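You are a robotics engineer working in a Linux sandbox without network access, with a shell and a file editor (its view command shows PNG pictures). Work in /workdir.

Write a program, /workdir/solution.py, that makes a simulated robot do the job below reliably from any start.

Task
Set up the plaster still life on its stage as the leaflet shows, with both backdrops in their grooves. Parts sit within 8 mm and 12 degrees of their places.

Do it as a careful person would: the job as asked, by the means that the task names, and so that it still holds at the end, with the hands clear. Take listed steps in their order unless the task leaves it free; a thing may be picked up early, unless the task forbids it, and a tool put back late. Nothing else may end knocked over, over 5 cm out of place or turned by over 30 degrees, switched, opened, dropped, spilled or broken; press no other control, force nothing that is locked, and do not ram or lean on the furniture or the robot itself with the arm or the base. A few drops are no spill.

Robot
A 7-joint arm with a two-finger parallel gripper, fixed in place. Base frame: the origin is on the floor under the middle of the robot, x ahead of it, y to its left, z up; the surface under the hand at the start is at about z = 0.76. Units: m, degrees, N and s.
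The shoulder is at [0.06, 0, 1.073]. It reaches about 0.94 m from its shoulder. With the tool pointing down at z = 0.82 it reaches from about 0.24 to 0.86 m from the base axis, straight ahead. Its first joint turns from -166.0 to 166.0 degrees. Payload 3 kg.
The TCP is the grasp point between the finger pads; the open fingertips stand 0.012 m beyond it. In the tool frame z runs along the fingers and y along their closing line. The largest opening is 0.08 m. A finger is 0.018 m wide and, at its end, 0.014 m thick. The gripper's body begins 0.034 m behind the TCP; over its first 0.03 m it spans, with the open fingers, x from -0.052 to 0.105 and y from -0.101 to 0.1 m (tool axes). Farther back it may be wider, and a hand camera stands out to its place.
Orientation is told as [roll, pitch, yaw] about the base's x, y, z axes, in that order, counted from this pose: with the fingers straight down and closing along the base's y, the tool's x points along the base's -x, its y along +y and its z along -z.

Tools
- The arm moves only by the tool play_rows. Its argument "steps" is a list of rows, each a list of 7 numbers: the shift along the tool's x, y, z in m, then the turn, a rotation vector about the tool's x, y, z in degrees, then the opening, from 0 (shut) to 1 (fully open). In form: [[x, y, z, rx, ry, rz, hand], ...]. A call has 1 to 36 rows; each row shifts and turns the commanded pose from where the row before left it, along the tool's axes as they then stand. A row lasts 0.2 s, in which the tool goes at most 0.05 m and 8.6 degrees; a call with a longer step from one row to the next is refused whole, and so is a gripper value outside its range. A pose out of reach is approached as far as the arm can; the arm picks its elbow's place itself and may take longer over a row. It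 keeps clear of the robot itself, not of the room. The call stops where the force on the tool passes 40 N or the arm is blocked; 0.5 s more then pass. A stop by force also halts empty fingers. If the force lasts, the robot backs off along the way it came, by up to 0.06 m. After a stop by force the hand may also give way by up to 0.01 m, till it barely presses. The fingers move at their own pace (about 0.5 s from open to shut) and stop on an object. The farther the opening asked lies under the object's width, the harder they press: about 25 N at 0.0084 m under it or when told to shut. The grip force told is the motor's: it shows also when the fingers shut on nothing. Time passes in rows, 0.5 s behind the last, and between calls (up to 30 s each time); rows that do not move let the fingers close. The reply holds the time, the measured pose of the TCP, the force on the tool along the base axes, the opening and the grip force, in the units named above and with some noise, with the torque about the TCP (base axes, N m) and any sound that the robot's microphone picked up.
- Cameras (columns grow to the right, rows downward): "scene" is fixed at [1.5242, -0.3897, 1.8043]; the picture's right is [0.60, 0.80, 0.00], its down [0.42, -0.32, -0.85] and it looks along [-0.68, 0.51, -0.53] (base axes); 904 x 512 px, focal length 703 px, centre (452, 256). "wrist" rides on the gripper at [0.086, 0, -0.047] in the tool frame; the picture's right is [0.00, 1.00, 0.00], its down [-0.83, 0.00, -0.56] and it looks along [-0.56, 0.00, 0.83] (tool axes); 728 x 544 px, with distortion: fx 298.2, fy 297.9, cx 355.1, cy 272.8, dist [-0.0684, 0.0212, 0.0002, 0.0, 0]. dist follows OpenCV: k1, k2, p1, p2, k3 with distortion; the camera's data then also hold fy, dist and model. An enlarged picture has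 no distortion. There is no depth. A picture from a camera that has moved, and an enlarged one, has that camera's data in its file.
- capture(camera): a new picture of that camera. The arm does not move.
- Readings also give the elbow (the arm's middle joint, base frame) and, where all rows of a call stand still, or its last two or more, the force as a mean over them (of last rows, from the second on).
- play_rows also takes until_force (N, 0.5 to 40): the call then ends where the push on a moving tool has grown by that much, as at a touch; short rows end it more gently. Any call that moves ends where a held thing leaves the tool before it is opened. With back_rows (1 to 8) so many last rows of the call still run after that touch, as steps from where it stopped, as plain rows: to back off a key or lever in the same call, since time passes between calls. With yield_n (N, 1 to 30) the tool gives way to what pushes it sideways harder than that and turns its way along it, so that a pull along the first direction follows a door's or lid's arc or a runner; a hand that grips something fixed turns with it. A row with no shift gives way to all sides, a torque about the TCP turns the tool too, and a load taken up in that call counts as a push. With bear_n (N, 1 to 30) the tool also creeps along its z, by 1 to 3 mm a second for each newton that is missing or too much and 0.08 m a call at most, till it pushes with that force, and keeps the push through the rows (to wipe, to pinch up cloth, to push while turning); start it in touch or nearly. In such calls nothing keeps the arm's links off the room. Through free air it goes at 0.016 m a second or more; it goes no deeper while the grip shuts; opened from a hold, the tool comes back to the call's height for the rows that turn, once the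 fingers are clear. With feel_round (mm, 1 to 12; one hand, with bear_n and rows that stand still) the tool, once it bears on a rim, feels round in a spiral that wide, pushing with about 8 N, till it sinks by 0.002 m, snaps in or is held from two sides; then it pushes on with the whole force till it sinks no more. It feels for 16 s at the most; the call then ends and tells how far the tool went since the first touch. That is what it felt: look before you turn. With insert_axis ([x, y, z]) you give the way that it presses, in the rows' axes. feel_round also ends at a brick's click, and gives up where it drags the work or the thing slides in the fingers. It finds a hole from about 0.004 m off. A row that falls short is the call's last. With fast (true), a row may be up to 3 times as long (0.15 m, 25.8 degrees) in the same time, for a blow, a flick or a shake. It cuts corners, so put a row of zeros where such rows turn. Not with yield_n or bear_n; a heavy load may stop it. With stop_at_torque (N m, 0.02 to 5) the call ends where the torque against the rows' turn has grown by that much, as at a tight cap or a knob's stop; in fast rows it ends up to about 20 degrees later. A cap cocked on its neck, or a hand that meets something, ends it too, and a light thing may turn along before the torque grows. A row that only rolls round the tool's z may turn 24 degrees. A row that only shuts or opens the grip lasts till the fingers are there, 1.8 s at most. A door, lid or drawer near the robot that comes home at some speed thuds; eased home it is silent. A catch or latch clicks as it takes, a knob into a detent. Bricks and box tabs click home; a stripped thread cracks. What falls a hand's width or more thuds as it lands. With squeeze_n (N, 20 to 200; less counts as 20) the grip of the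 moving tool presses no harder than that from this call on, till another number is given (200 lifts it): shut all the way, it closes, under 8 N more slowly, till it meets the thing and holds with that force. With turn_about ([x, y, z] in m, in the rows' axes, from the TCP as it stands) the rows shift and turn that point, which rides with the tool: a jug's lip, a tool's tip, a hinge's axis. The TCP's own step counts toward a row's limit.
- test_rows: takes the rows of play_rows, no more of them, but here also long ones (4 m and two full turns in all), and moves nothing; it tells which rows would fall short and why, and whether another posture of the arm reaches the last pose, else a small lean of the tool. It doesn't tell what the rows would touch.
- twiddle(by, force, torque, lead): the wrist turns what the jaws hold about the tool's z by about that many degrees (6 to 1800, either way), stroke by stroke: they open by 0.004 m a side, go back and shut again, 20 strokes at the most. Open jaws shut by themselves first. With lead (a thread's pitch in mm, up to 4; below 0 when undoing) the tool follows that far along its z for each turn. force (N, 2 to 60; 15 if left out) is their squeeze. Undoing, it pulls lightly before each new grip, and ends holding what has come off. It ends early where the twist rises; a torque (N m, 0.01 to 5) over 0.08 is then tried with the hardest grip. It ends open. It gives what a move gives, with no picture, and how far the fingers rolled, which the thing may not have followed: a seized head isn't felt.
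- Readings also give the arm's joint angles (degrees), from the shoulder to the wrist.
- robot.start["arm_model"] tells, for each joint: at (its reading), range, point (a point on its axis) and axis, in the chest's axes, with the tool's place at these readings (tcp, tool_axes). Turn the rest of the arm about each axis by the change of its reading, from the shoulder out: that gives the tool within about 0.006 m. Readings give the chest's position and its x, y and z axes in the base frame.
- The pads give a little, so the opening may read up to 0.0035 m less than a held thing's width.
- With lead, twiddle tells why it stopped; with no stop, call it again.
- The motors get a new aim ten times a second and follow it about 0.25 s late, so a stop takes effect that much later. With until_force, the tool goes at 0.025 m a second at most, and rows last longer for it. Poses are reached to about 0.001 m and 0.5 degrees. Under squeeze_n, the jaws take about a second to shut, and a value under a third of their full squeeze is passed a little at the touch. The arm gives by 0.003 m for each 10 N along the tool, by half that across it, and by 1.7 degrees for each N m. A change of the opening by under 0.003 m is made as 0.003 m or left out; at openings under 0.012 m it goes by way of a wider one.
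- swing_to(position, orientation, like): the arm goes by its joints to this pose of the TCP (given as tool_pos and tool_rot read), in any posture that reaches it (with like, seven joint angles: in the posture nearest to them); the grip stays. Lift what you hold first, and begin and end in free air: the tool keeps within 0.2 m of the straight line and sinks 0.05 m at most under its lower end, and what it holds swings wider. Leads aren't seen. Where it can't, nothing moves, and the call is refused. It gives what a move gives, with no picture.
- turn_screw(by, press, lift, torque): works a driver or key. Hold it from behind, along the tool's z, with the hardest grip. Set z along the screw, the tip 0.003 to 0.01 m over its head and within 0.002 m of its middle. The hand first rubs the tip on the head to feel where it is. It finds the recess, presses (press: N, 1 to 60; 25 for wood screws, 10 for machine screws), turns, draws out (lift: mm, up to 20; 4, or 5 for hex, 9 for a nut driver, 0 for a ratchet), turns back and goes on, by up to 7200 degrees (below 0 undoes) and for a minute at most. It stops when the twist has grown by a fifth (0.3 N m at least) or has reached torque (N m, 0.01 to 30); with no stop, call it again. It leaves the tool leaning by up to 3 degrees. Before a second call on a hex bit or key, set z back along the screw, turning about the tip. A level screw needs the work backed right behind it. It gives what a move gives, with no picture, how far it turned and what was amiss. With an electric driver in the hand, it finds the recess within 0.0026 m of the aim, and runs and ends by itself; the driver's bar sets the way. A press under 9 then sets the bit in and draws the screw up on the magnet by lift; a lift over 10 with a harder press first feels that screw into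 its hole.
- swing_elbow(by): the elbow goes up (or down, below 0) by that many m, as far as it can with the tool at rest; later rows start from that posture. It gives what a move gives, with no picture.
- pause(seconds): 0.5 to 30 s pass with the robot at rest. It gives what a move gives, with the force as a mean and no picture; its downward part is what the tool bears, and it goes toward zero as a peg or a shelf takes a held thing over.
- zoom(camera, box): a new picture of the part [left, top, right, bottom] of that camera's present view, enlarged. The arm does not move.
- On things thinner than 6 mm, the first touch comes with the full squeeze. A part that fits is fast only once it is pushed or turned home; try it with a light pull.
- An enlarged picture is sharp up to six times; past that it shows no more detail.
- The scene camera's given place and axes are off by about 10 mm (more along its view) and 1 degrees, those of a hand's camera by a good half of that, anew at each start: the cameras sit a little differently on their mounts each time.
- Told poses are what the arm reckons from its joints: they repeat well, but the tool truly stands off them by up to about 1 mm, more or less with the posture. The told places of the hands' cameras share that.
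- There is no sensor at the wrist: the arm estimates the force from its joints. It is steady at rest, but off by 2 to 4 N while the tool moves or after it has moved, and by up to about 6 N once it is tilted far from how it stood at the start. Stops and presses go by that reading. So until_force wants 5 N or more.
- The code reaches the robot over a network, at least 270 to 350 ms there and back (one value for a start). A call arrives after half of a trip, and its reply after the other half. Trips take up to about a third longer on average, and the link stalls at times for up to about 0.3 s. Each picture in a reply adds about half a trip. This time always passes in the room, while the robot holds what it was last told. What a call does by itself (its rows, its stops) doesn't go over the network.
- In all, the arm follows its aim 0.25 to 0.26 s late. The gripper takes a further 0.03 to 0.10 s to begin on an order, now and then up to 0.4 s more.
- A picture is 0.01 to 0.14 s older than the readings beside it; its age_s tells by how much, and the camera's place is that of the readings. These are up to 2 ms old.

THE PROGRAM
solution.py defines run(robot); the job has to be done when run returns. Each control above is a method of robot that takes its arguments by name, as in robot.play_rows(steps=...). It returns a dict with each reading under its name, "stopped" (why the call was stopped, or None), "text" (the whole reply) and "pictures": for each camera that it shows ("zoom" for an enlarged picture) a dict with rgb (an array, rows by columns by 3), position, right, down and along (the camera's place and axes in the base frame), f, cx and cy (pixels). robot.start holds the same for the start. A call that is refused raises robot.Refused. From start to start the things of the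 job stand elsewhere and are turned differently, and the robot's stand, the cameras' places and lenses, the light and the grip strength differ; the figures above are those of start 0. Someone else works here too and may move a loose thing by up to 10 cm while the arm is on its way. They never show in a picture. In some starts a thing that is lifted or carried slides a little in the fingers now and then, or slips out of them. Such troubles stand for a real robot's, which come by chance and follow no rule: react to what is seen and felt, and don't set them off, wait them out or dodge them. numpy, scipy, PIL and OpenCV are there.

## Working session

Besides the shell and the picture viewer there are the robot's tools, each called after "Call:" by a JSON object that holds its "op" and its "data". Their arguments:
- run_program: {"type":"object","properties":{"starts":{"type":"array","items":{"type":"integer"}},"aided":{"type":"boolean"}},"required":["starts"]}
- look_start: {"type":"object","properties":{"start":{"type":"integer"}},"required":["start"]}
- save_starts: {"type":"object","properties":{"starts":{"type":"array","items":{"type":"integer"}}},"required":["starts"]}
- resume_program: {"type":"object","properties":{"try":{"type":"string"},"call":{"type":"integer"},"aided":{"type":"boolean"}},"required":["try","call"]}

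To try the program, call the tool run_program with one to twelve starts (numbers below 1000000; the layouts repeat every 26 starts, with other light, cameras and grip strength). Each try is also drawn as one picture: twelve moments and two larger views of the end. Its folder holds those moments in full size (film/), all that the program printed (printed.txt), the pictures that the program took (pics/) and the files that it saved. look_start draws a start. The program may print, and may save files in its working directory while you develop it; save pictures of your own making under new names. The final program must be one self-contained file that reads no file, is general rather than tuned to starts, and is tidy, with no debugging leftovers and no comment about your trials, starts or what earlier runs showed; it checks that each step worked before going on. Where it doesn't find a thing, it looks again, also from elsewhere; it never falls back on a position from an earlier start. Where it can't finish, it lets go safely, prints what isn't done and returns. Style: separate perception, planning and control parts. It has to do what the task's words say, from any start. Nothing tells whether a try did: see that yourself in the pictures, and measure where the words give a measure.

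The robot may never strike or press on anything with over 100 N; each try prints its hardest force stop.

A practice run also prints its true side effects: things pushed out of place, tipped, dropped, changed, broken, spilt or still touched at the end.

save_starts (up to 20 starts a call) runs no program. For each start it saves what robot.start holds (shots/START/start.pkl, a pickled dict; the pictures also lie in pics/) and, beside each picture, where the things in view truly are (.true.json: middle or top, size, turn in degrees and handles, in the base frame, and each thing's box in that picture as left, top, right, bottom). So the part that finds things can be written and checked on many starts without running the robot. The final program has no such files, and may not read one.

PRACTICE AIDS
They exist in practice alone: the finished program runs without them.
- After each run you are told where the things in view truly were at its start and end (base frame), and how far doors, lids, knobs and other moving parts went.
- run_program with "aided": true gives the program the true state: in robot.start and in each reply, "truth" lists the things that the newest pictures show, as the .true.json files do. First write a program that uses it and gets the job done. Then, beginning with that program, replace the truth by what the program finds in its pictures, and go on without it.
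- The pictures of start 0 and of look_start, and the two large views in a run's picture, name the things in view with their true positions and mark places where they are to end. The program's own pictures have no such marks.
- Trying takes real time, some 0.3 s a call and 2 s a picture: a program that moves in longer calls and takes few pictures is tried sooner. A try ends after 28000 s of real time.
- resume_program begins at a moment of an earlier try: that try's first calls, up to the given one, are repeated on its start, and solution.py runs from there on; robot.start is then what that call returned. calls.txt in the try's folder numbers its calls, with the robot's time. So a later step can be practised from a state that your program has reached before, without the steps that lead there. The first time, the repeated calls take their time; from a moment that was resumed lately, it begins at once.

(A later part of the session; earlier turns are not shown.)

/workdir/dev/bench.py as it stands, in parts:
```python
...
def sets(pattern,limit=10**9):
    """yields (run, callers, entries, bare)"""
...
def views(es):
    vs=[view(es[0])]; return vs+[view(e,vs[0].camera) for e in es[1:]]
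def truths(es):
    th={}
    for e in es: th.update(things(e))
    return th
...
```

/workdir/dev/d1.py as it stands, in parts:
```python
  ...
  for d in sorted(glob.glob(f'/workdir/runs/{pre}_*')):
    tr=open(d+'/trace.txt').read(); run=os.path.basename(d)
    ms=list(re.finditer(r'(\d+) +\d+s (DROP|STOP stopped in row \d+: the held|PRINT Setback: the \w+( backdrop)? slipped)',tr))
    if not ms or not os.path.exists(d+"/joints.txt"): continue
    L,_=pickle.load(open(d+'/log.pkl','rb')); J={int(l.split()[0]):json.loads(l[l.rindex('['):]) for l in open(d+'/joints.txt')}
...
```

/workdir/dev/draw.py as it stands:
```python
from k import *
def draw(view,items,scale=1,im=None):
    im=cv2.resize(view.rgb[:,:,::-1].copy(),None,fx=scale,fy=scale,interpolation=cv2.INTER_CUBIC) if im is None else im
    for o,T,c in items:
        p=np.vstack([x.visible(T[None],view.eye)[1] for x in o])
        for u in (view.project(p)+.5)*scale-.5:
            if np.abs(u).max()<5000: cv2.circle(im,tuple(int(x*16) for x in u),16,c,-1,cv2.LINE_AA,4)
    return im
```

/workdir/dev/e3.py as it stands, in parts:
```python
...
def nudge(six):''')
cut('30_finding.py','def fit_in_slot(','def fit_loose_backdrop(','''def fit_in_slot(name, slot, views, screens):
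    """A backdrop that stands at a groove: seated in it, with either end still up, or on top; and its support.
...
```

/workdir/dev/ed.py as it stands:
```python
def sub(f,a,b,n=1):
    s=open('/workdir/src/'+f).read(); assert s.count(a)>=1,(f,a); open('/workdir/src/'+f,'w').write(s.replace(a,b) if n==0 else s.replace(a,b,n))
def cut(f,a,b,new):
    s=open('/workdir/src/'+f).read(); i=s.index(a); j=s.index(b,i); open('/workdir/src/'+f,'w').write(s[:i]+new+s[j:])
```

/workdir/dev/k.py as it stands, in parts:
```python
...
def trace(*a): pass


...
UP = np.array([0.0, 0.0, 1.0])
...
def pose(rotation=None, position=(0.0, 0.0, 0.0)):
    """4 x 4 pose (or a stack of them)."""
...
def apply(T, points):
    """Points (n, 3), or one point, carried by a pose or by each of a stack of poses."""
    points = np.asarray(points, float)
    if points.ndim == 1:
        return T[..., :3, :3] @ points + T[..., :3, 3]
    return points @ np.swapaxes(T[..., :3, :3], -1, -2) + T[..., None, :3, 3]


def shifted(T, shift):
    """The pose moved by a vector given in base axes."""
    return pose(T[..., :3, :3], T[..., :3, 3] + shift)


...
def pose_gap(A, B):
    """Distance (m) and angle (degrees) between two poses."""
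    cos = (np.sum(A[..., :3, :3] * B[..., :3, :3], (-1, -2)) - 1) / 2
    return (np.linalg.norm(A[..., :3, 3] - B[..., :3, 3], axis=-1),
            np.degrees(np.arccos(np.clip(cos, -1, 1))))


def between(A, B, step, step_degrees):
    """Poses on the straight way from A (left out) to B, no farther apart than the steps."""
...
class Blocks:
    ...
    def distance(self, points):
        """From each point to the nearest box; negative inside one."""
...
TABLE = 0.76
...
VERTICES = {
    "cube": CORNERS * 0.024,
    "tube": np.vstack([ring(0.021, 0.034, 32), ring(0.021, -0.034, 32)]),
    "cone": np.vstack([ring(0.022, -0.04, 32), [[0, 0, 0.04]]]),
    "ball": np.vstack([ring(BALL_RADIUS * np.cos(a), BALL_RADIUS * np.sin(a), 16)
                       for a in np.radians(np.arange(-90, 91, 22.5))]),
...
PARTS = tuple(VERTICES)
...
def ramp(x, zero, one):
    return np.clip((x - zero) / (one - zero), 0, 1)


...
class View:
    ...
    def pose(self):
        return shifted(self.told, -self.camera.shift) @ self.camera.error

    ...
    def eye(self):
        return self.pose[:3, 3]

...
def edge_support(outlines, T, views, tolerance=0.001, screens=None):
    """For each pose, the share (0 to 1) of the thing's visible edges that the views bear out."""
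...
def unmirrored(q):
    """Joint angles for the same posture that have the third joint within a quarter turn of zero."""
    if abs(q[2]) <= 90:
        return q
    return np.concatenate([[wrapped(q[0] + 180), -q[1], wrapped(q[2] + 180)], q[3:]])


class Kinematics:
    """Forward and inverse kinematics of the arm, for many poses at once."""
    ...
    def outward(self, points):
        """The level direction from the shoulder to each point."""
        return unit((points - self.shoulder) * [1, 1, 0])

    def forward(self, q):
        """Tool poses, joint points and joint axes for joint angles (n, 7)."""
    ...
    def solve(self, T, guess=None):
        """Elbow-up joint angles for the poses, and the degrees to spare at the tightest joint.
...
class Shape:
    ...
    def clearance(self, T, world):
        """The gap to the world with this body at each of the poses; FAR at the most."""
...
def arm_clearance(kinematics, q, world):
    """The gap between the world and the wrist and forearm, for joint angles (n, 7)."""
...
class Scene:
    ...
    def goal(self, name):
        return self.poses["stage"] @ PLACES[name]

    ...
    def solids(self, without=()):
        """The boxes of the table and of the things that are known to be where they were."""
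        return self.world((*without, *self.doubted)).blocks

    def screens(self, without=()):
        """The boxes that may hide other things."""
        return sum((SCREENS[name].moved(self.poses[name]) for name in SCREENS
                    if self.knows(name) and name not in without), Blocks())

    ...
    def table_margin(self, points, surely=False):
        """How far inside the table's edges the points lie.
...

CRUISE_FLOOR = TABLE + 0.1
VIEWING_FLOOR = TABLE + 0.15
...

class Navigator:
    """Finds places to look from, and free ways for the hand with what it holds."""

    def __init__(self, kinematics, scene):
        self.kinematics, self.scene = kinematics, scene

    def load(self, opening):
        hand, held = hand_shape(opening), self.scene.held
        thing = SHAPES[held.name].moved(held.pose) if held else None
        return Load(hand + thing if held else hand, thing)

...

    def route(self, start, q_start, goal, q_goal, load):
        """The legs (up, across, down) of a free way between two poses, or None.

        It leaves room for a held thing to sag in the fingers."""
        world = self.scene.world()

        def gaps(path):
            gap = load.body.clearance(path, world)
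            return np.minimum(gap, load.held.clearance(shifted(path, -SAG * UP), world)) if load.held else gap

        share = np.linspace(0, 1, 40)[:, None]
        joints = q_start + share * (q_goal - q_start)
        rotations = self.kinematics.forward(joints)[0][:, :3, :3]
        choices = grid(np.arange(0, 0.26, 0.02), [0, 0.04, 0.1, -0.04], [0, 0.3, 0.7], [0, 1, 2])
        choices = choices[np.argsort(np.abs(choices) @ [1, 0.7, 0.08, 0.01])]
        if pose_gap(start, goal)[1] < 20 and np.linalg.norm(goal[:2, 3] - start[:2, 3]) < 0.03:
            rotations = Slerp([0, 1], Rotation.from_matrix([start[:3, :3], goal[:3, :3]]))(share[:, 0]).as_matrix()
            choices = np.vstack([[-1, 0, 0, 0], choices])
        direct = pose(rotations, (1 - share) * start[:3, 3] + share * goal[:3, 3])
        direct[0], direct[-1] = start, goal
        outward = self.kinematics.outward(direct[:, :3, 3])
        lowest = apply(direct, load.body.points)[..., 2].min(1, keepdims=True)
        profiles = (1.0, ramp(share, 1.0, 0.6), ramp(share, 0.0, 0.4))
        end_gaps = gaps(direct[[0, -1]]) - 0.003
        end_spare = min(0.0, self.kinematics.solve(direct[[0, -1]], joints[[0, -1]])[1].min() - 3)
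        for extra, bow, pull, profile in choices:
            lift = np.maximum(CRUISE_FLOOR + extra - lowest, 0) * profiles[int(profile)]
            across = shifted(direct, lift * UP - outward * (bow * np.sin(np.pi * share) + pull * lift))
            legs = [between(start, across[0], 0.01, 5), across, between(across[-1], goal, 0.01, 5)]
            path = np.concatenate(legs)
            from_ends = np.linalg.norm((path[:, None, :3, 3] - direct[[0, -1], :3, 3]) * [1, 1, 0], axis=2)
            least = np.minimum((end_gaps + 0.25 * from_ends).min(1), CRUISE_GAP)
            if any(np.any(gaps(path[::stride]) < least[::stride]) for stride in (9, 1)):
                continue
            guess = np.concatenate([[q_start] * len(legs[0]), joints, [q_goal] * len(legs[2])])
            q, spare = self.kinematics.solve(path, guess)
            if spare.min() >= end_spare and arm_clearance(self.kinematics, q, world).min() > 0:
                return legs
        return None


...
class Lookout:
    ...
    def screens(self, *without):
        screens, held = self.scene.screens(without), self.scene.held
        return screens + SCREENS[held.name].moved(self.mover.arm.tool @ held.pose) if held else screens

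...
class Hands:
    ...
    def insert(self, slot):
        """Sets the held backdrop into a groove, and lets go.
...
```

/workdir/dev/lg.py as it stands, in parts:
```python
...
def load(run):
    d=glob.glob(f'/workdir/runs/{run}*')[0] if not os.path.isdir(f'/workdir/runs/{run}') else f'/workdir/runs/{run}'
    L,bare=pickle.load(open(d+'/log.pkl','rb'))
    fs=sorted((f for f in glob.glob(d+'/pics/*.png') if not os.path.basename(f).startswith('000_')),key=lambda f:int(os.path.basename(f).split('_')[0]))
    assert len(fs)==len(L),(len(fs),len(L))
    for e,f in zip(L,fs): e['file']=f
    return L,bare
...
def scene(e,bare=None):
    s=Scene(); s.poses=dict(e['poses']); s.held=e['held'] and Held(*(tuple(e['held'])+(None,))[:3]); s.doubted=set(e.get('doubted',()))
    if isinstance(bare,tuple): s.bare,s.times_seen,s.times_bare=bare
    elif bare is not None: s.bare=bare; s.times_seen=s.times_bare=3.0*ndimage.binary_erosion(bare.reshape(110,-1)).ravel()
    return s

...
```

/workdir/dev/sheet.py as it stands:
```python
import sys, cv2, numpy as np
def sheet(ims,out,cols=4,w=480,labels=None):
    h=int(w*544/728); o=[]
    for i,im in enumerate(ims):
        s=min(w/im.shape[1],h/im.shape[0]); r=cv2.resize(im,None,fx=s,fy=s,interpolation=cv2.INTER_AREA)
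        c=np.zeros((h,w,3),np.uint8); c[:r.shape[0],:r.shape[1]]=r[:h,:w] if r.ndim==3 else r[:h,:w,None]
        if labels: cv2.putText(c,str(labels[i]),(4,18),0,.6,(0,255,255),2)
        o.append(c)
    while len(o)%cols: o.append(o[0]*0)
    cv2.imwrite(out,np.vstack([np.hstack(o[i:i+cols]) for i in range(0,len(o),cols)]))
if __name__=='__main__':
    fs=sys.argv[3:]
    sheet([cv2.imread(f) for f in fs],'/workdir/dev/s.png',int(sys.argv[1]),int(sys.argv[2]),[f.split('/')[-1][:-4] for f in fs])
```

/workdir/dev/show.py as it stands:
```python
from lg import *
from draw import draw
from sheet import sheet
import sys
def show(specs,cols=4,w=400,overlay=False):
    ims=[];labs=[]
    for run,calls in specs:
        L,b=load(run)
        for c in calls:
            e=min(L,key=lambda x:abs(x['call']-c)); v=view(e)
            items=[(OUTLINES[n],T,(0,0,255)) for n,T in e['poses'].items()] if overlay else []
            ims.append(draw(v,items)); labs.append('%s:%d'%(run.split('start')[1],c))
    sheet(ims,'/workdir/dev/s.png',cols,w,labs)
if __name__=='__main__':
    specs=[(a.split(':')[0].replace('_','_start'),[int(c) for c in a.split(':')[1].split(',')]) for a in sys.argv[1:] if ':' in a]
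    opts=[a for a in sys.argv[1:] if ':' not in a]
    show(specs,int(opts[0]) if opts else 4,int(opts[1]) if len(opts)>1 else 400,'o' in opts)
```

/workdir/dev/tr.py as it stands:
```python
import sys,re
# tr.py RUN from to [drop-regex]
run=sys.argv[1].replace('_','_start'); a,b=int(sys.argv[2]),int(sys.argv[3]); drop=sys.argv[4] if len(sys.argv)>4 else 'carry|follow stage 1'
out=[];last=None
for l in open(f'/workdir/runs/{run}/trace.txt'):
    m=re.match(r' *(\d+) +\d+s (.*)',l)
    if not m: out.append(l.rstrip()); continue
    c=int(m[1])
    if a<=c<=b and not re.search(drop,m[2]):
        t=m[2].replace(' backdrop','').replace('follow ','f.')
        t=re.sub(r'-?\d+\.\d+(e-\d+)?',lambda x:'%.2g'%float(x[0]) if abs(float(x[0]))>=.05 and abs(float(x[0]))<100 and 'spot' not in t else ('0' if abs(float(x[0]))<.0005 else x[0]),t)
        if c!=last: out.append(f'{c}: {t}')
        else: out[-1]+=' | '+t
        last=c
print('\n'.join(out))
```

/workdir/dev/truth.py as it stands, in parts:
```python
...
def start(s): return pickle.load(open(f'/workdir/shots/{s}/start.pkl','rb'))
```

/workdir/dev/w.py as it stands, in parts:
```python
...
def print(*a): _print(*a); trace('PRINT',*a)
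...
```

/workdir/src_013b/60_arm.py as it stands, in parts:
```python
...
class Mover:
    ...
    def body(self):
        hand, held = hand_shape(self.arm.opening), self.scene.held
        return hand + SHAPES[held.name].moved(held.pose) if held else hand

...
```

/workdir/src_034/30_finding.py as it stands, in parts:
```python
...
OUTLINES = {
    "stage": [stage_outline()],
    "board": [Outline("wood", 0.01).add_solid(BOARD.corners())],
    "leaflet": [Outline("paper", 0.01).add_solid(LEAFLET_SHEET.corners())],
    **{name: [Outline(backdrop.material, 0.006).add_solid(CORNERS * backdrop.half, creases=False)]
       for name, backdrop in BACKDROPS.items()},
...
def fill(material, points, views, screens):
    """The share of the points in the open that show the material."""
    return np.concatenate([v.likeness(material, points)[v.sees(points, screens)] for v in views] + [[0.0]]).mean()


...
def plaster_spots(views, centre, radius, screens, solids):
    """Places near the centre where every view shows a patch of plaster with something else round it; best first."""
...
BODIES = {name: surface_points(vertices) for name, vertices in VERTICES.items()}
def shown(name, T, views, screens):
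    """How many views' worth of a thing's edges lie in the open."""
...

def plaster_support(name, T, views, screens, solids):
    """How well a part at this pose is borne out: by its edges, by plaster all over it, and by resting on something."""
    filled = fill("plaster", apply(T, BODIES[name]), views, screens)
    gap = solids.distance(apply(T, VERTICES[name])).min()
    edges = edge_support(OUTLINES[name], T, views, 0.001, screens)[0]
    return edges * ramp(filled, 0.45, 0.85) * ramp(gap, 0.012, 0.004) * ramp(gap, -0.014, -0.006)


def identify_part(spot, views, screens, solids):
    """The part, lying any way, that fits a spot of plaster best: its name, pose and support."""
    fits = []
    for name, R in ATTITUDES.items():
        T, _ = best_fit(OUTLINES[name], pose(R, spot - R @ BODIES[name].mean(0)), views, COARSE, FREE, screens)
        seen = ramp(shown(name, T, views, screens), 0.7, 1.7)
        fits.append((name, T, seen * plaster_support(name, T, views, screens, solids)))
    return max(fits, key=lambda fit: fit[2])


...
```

```bash
cd /workdir/dev; cat > e.py <<'EOF'
from ed import *
cut('30_finding.py','def plaster_support','def identify_part','''def plaster_support(name, T, views, screens, solids):
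    """How well a part at this pose is borne out: by its edges, by plaster all over it, and by resting on something.

    Less is asked of it in the shade of a backdrop, where one of its sides is dark."""
    shade = ramp(screens.distance(np.append(T[:2, 3], TABLE + 0.15)), 0.07, 0.045)
    filled = fill("plaster", apply(T, BODIES[name]), views, screens) + SHADE[0] * shade
    gap = solids.distance(apply(T, VERTICES[name])).min()
    edges = edge_support(OUTLINES[name], T, views, 0.001, screens)[0] * (1 + SHADE[1] * shade)
    return edges * ramp(filled, 0.45, 0.85) * ramp(gap, 0.012, 0.004) * ramp(gap, -0.014, -0.006)


SHADE = [0.2, 0.25]


''')
EOF
python e.py; sh mk.sh; cat > b9.py <<'EOF'
from bench import *
import sys,k
for run,who,es,b in sets(sys.argv[1]):
    if who[1]!='views_round' or len(es)<3 or who[2]!='look_round' or (es[0]['call']>340 and run[-2:] in('85','86','82')): continue
    vs=views(es); th=truths(es); s=scene(es[0],b); c=np.mean([v.eye+v.pose[:3,2]*(v.eye[2]-0.78)/-v.pose[2,2] for v in vs],0)
    for n in PARTS:
        if n in s.poses and (n not in th or np.linalg.norm(s.poses[n][:3,3]-th[n]['centre'])>0.006): s.doubted.add(n)
    scr,sol=s.screens(),s.solids()
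    for spot in plaster_spots(vs,c,0.28,scr,sol)[:8]:
        if s.screens(['leaflet']).distance(spot)<=0.005 or scr.distance(np.append(spot[:2],TABLE+0.15))>0.09: continue
        k.SHADE[:]=[0.2,0.25]; n,T,sup=identify_part(spot,vs,scr,sol)
        k.SHADE[:]=[0,0]; old=ramp(shown(n,T,vs,scr),0.7,1.7)*plaster_support(n,T,vs,scr,sol)
        d=np.linalg.norm(T[:3,3]-th[n]['centre']) if n in th else 9
        if sup>0.25: print(run,es[0]['call'],n,'TRUE' if d<0.008 else 'FALSE','%.2f %.2f'%(old,sup),T[:3,3].round(3),flush=True)
EOF
(OMP_NUM_THREADS=1 timeout 1500 python b9.py 036 > b9.txt 2>&1 &) ; python tr.py 036_87 140 160 'seat|spot' | cut -c1-300;  python tr.py 036_82 150 200 'seat|spot' | cut -c1-300; python show.py 036_87:141,143,146,153,155,157 3 500 o
```

```text
140: f.tube 2 1.6 [-0.14,-0.21,0.23] 0.22 | plan tube True 4.6 [-3.2,0.,12] 40 Transfer 50 0
143: f.tube 1 1.9 [-0.47,-0.47,0.] 0.0278
148: grip tube 0.0403 0.042 [-1.8,-1.7,2.5]
149: STOP stopped in row 13: the held thing left the tool; the commanded pose is now the measured on | PRINT Setback: the arm was stopped: stopped in row 13: the held thing left the tool; the command
158: f.stage 3 1.1 [0.081,-0.34,0.] 0.087 | f.board 3 1.5 [-0.14,0.56,0.] 0.0149 | f.narrow 3 1.8 [0.,-0.,0.] 0 | f.tube 3 0 [0.,-0.6,9.5] 8.7 | f.cone 3 1.6 [-0.28,-0.27,0.87] 0.48 | f.ball 3 2 [0.084,-0.59,-0.32] 0 | f.prism 3 1.6 [-0.047,-0.31,-0.35] 0.94 | STEP tube
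150: f.tube 1 1.8 [-0.15,-0.15,0.] 0.14
155: grip tube 0.0405 0.042 [-0.2,0.3,0.8]
156: carry 2 52 126
157: DROP tube 13 28 [0.14,0.51,0.91]
159: PRINT Setback: the arm was stopped: tube dropped by the drill.
168: f.board 3 1.4 [0.4,-1.2,0.] 0.22 | f.tube 3 0 [-1.1,0.4,4.5] 6.3 | f.cone 3 0 [7.9,-7.3,0.2] 0.45 | f.ball 3 1.6 [-0.35,-1.4,0.41] 0 | f.prism 3 1 [0.68,0.086,-1.2] 1.1 | STEP tube
172: f.tube 2 1.7 [1.7,1.7,-2.9] 0.12 | f.ball 2 1.5 [0.63,1.5,-0.012] 0 | plan tube False 5.7 [4.7,0.,9.7] 70 Transfer 20 7.2
175: f.tube 1 1.9 [-0.18,0.54,0.] 0.13
180: grip tube 0.0405 0.042 [-0.5,-0.1,1.]
181: carry 2.5 63 92
182: STOP stopped in row 23: the held thing left the tool; the commanded pose is now the measured on | PRINT Setback: the arm was stopped: stopped in row 23: the held thing left the tool; the command
191: f.board 3 2 [-0.81,-0.051,0.] 0.072 | f.tube 3 0.44 [-7.8,7.3,3.3] 10 | f.cone 3 1.3 [0.4,-0.1,2.] 1.2 | f.ball 3 1.6 [-1.4,-1.6,0.8] 0 | f.prism 3 1.3 [-0.,0.4,1.9] 1 | STEP tube
195: f.board 2 2.3 [0.79,1.1,0.] 0.0297 | f.tube 2 1.7 [-0.33,-0.21,-1.] 0.66 | plan tube True 5 [4.3,0.,10] 60 Transfer 30 0
198: f.tube 1 1.8 [-0.5,-1.5,0.] 0.0295
```

View /workdir/dev/s.png

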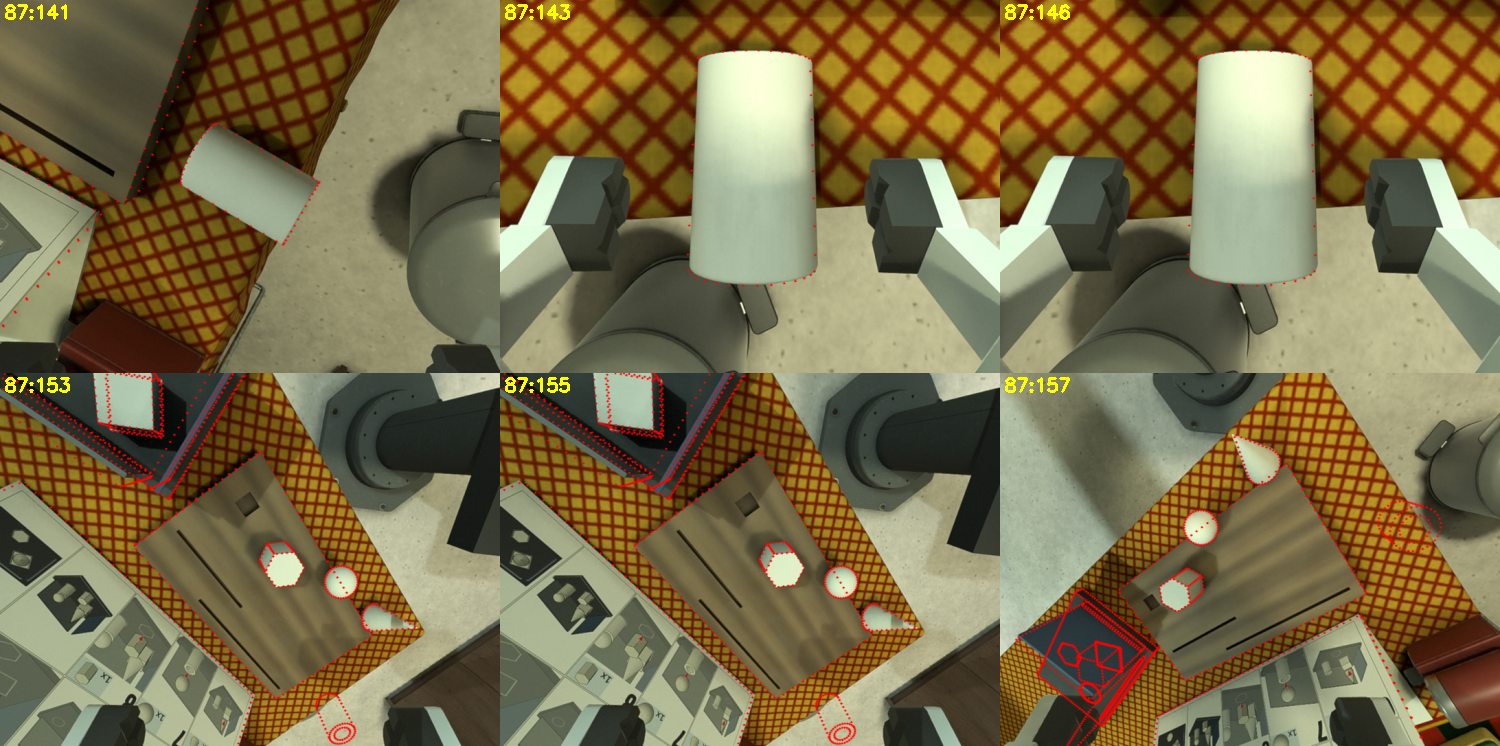

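```bash
cd /workdir/dev; cp k.py k_old.py; cat > e.py <<'EOF'
from ed import *
s=open('/workdir/src/57_routes.py').read(); i=s.index('    def route(')
open('/workdir/src/57_routes.py','w').write(s[:i]+'''    def route(self, start, q_start, goal, q_goal, load):
        """The legs (up, across, down) of a free way between two poses, or None.

        It leaves room for a held thing to sag in the fingers, and is the one on which a slip would do least harm."""
        world, ends = self.scene.world(), np.array([start, goal])
        joints = q_start + SHARES * (q_goal - q_start)
        rotations = self.kinematics.forward(joints)[0][:, :3, :3]
        floors = [CARRYING_FLOOR if load.held else CRUISE_FLOOR]
        if pose_gap(start, goal)[1] < 20 and np.linalg.norm(goal[:2, 3] - start[:2, 3]) < 0.03:
            rotations = Slerp([0, 1], Rotation.from_matrix(ends[:, :3, :3]))(SHARES[:, 0]).as_matrix()
            floors.insert(0, TABLE)
        direct = pose(rotations, (1 - SHARES) * start[:3, 3] + SHARES * goal[:3, 3])
        direct[[0, -1]] = ends
        lowest = apply(direct, load.body.points)[..., 2].min(1, keepdims=True)
        inward = -self.kinematics.outward(direct[:, :3, 3])
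        end_gaps = load.gaps(ends, world) - 0.003
        end_spare = min(0.0, self.kinematics.solve(ends, joints[[0, -1]])[1].min() - 3)

        def is_tight(path):
            from_ends = np.linalg.norm(path[:, None, :2, 3] - ends[:, :2, 3], axis=2)
            return load.gaps(path, world) < np.minimum((end_gaps + 0.25 * from_ends).min(1), CRUISE_GAP)

        def ways(floor, pull):
            for bow in BOWS if floor > TABLE else [0.0]:
                low = shifted(direct, np.maximum(floor - lowest, 0) * UP + bow * np.sin(np.pi * SHARES) * inward)
                across = raised(low, UP + pull * inward, is_tight)
                if across is not None:
                    yield [between(start, across[0], 0.01, 5), across, between(across[-1], goal, 0.01, 5)]

        for floor, pull in product(floors, (0.0, 0.3, 0.7)):
            for legs in sorted(ways(floor, pull), key=self.exposure) if load.held else ways(floor, pull):
                path = np.concatenate(legs)
                guess = np.concatenate([[q_start] * len(legs[0]), joints, [q_goal] * len(legs[2])])
                q, spare = self.kinematics.solve(path, guess)
                if (spare.min() >= end_spare and not is_tight(path).any()
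                        and arm_clearance(self.kinematics, q, world).min() > 0):
                    return legs
        return None

    def exposure(self, legs):
        """The risk to the held thing along a way: it grows with the height, near the table's edge and over others."""
        spots = apply(np.concatenate(legs), self.scene.held.pose[:3, 3])
        below = spots * [1, 1, 0] + (TABLE + 0.04) * UP
        danger = (1 + 4 * ramp(self.scene.table_margin(spots, surely=True), 0.15, 0.0)
                  + 2 * ramp(self.scene.screens().distance(below), 0.06, 0.01))
        return np.linalg.norm(np.diff(spots, axis=0), axis=1) @ (danger * (spots[:, 2] - TABLE))[1:]
''')
cut('57_routes.py','CRUISE_FLOOR =','class Navigator','''CRUISE_FLOOR, CARRYING_FLOOR, VIEWING_FLOOR = TABLE + 0.1, TABLE + 0.075, TABLE + 0.15
CRUISE_GAP = 0.018
SAG = 0.025

# The points of a route, as shares of its length; and how far its middle may bow toward the robot.
SHARES = np.linspace(0, 1, 40)[:, None]
BOWS = (0.0, 0.04, -0.04, 0.1, -0.08, -0.12)

Sights = namedtuple("Sights", "directions costs")


class Load(namedtuple("Load", "body held")):
    """The shape of the hand together with what it holds, and of that alone."""

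    def gaps(self, path, world):
        gaps = self.body.clearance(path, world)
        return np.minimum(gaps, self.held.clearance(shifted(path, -SAG * UP), world)) if self.held else gaps


def raised(path, rise, is_tight):
    """The path, moved along the rise in ramps just high enough for it to be tight nowhere; or None."""
    needed = np.zeros(len(path))
    ramps = 0.45 * np.maximum(np.abs(SHARES - SHARES.T) - 0.06, 0)
    while needed.max() < 0.26:
        lifts = (needed - ramps).max(1)
        lifted = shifted(path, lifts[:, None] * rise)
        tight = is_tight(lifted)
        if not tight.any():
            return lifted
        needed[tight] = lifts[tight] + 0.015
    return None


''')
EOF
python e.py; sh mk.sh; cat > r9.py <<'EOF'
from lg import *
from truth import start
import k,k_old,sys,re
res=[]
for d in sorted(glob.glob('/workdir/runs/'+sys.argv[1]+'_*')):
    run=os.path.basename(d); L,b=load(run); K=Kinematics(start(int(run.split('start')[1])%26))
    J={int(l.split()[0]):unmirrored(np.array(json.loads(l[l.index('['):l.index(']')+1]),float)) for l in open(d+'/joints.txt')}
    for e0,e1 in zip(L,L[1:]):
        if e0['call']<24 or (bool(e1['held'])!=(sys.argv[2]=='held')) or e0['held']: continue
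        if e1['held']:
            m=[int(c) for c in re.findall(r'(\d+) +\d+s carry',open(d+'/trace.txt').read()) if e0['call']<int(c)<e1['call']]
            if not m: continue
            q0=J[m[0]]
        else:
            if e1['call']-e0['call']>3 or e1['call']%3: continue
            q0=J[max(c for c in J if c<=e0['call'])]
        q1=J[max(c for c in J if c<=e1['call'])]; A,B=K.forward(np.array([q0,q1]))[0]
        s=scene(e1,b); out=[]
        for M in (k_old,k):
            N=M.Navigator(K,s); t=time.time(); legs=N.route(A,q0,B,q1,N.load(round(e1['opening'],3))); t=time.time()-t
            if legs is None: out+= [np.nan,np.nan,np.nan,t]; continue
            P=np.concatenate(legs); out+=[k.Navigator(K,s).exposure(legs) if s.held else 0,(P[:,2,3]-TABLE).mean(),np.linalg.norm(np.diff(P[:,:3,3],axis=0),axis=1).sum(),t]
        res.append(out)
        if s.held or np.isnan(out).any(): print(run[9:],e1['call'],s.held and s.held.name[:5],np.round(out,2))
r=np.array(res); print(len(r),np.nanmean(r,0).round(3),np.isnan(r).sum(0),r[:,3].max(),r[:,7].max())
EOF
python r9.py 023 held | tail -40; cat b9.txt | awk '{print $4,$3,$5,$6}' | sort | awk '$1=="FALSE" || $3<0.43'
```

```text
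31 89 narro [0.15 0.29 0.62 0.31 0.06 0.19 0.43 0.26]
31 122 cube [0.12 0.14 0.43 0.05 0.08 0.13 0.47 0.27]
31 203 cone [0.25 0.19 0.58 0.13 0.11 0.15 0.57 0.27]
31 231 ball [0.07 0.16 0.24 0.16 0.06 0.14 0.28 0.22]
31 281 prism [0.05 0.14 0.33 0.04 0.04 0.12 0.33 0.24]
32 55 wide  [0.26 0.29 0.65 0.29 0.15 0.25 0.58 0.44]
32 87 narro [0.06 0.21 0.3  0.02 0.05 0.19 0.28 0.13]
32 139 cube [0.09 0.14 0.37 0.04 0.07 0.13 0.38 0.19]
32 186 tube [0.19 0.18 0.55 0.04 0.1  0.15 0.54 0.25]
32 214 cone [0.18 0.17 0.54 0.06 0.12 0.15 0.51 0.25]
32 240 ball [0.11 0.13 0.34 0.03 0.1  0.13 0.36 0.17]
32 268 prism [0.1  0.13 0.26 0.02 0.07 0.11 0.29 0.05]
32 297 prism [0.08 0.13 0.46 0.02 0.05 0.11 0.44 0.16]
33 39 wide  [0.13 0.22 0.46 0.03 0.12 0.21 0.45 0.44]
33 71 narro [0.04 0.21 0.23 0.04 0.04 0.19 0.21 0.2 ]
33 103 cube [0.2  0.21 0.6  0.39 0.13 0.17 0.52 0.2 ]
33 152 tube [0.05 0.15 0.3  0.03 0.04 0.13 0.28 0.25]
34 38 wide  [0.13 0.21 0.51 0.03 0.11 0.19 0.48 0.32]
34 70 narro [0.05 0.21 0.26 0.02 0.04 0.19 0.25 0.19]
34 102 cube [0.3  0.21 0.5  0.44 0.15 0.18 0.51 0.19]
34 151 tube [0.25 0.24 0.69 0.45 0.19 0.2  0.61 0.29]
34 180 cone [0.48 0.24 0.65 0.38 0.2  0.19 0.62 0.19]
34 208 ball [0.22 0.21 0.48 0.29 0.18 0.19 0.42 0.35]
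34 236 prism [0.15 0.14 0.32 0.04 0.13 0.12 0.31 0.32]
44 58 wide  [0.33 0.29 0.6  0.42 0.23 0.26 0.57 0.48]
44 88 narro [nan nan nan 3.1 nan nan nan 1.2]
44 120 cube [0.09 0.14 0.39 0.04 0.07 0.12 0.37 0.17]
44 168 tube [0.13 0.18 0.43 0.04 0.12 0.17 0.46 0.28]
44 196 cone [0.24 0.19 0.57 0.15 0.17 0.16 0.55 0.22]
44 223 ball [0.05 0.13 0.21 0.06 0.05 0.13 0.19 0.13]
44 251 prism [0.05 0.13 0.38 0.03 0.04 0.12 0.36 0.12]
45 59 wide  [0.28 0.29 0.58 0.28 0.15 0.24 0.51 0.34]
45 91 narro [0.07 0.21 0.31 0.02 0.07 0.19 0.29 0.15]
45 123 cube [0.27 0.21 0.59 0.36 0.18 0.17 0.59 0.39]
45 172 tube [0.26 0.24 0.7  0.4  0.16 0.19 0.63 0.21]
45 201 cone [0.08 0.13 0.2  0.02 0.06 0.11 0.18 0.09]
45 232 cone [0.23 0.24 0.55 0.4  0.14 0.19 0.5  0.16]
45 261 ball [0.57 0.21 0.72 0.47 0.29 0.18 0.68 0.24]
45 287 prism [0.34 0.22 0.51 0.24 0.21 0.2  0.52 0.26]
76 [0.181 0.204 0.473 0.219 0.119 0.177 0.454 0.262] [1 1 1 0 1 1 1 0] 3.1044962406158447 1.1977510452270508
FALSE ball 0.21 0.26
FALSE ball 0.23 0.29
FALSE cone 0.21 0.26
FALSE cone 0.23 0.25
FALSE cone 0.23 0.28
FALSE cone 0.25 0.26
FALSE cone 0.26 0.29
FALSE cone 0.27 0.27
FALSE cone 0.29 0.29
FALSE cone 0.31 0.31
FALSE cone 0.32 0.32
FALSE cone 0.32 0.35
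FALSE cone 0.35 0.35
FALSE cone 0.37 0.37
FALSE cone 0.41 0.41
FALSE cube 0.20 0.26
FALSE cube 0.20 0.29
FALSE cube 0.22 0.28
FALSE cube 0.22 0.31
FALSE cube 0.25 0.31
FALSE cube 0.28 0.34
FALSE cube 0.42 0.49
FALSE prism 0.31 0.31
TRUE cone 0.31 0.31
TRUE tube 0.39 0.39
```

```bash
cd /workdir/dev; python r9.py 036 empty | tail; grep FALSE b9.txt | awk '$6>0.36'; wc -l b9.txt; tail -1 b9.txt
```

```text
361 [0.    0.256 0.196 0.017 0.    0.256 0.196 0.017] [0 0 0 0 0 0 0 0] 0.10083699226379395 0.029027938842773438
036_start84 313 cube FALSE 0.42 0.49 [0.542 0.395 0.793]
036_start85 197 cone FALSE 0.37 0.37 [0.18  0.534 0.856]
036_start85 213 cone FALSE 0.41 0.41 [0.336 0.72  0.815]
036_start85 326 prism FALSE 0.37 0.37 [0.36  0.59  0.808]
63 b9.txt
036_start86 17 tube TRUE 0.69 0.76 [0.384 0.461 0.809]
```

```bash
cd /workdir/dev; grep "036_start84 313" b9.txt; python tr.py 036_84 300 325 'seat' | cut -c1-420;  python show.py 036_84:311,313,315,317 4 450 o;
```

```text
036_start84 313 cube FALSE 0.28 0.34 [0.688 0.249 0.792]
036_start84 313 cube FALSE 0.42 0.49 [0.542 0.395 0.793]
304: grip prism 0.047 0.048 [-0.5,-1.,-0.7]
305: carry 2.5 63 126
306: DROP prism 25 36 [0.33,0.34,0.9]
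308: PRINT Setback: the arm was stopped: prism dropped by the drill.
317: f.board 3 1.6 [-0.28,0.32,0.] 0.0139 | f.prism 3 0 [5.7,5.9,-0.] 0.5 | spot prism 0.71 [0.428,0.261,0.796] | STEP prism
321: f.board 2 2 [0.36,-0.33,0.] 0.00177 | f.prism 2 1.7 [-0.32,0.14,0.64] 0.44 | plan prism True 6 [0.,4.3,5.5] 60 Transfer 30 0
325: f.prism 1 1.7 [0.16,0.17,0.] 0.096
```

View /workdir/dev/s.png

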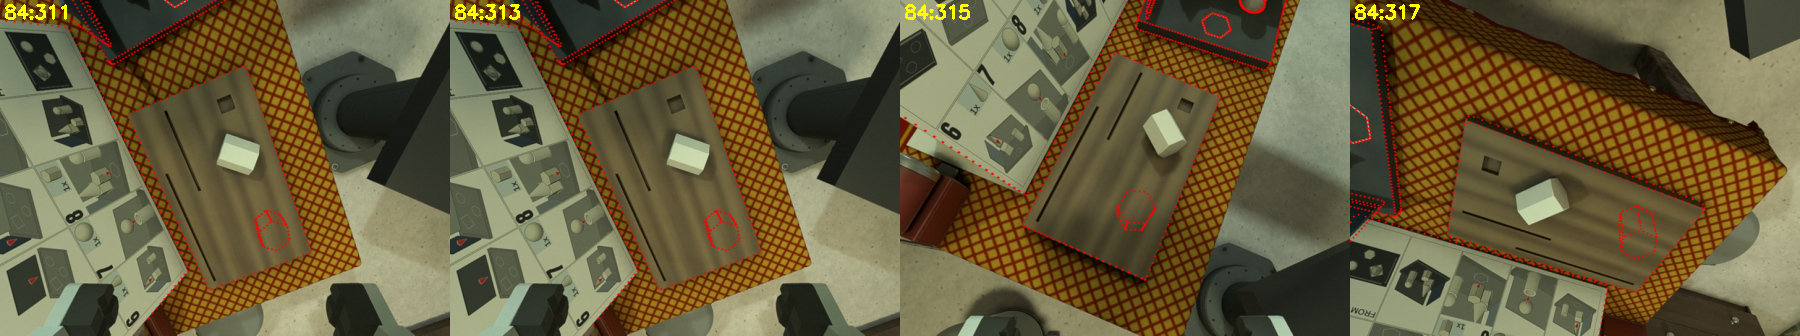

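```bash
cd /workdir/dev; pkill -f b9.py; cat > e.py <<'EOF'
from ed import *
sub('30_finding.py','SHADE = [0.2, 0.25]\n\n\n','')
sub('30_finding.py','SHADE[0]','0.2'); sub('30_finding.py','SHADE[1]','0.25')
sub('30_finding.py','''    shade = ramp(screens.distance(np.append(T[:2, 3], TABLE + 0.15)), 0.07, 0.045)
''','''    backdrops = screens[screens.halves.min(1) < 0.003]
    shade = ramp(backdrops.distance(np.append(T[:2, 3], TABLE + 0.12)), 0.065, 0.045)
''')
EOF
python e.py; sh x.sh wrap.py; cp -r ../src ../src_037; python -c "
import sys; sys.path.insert(0,'/workdir'); import solution"
```

```text
(no output)
```

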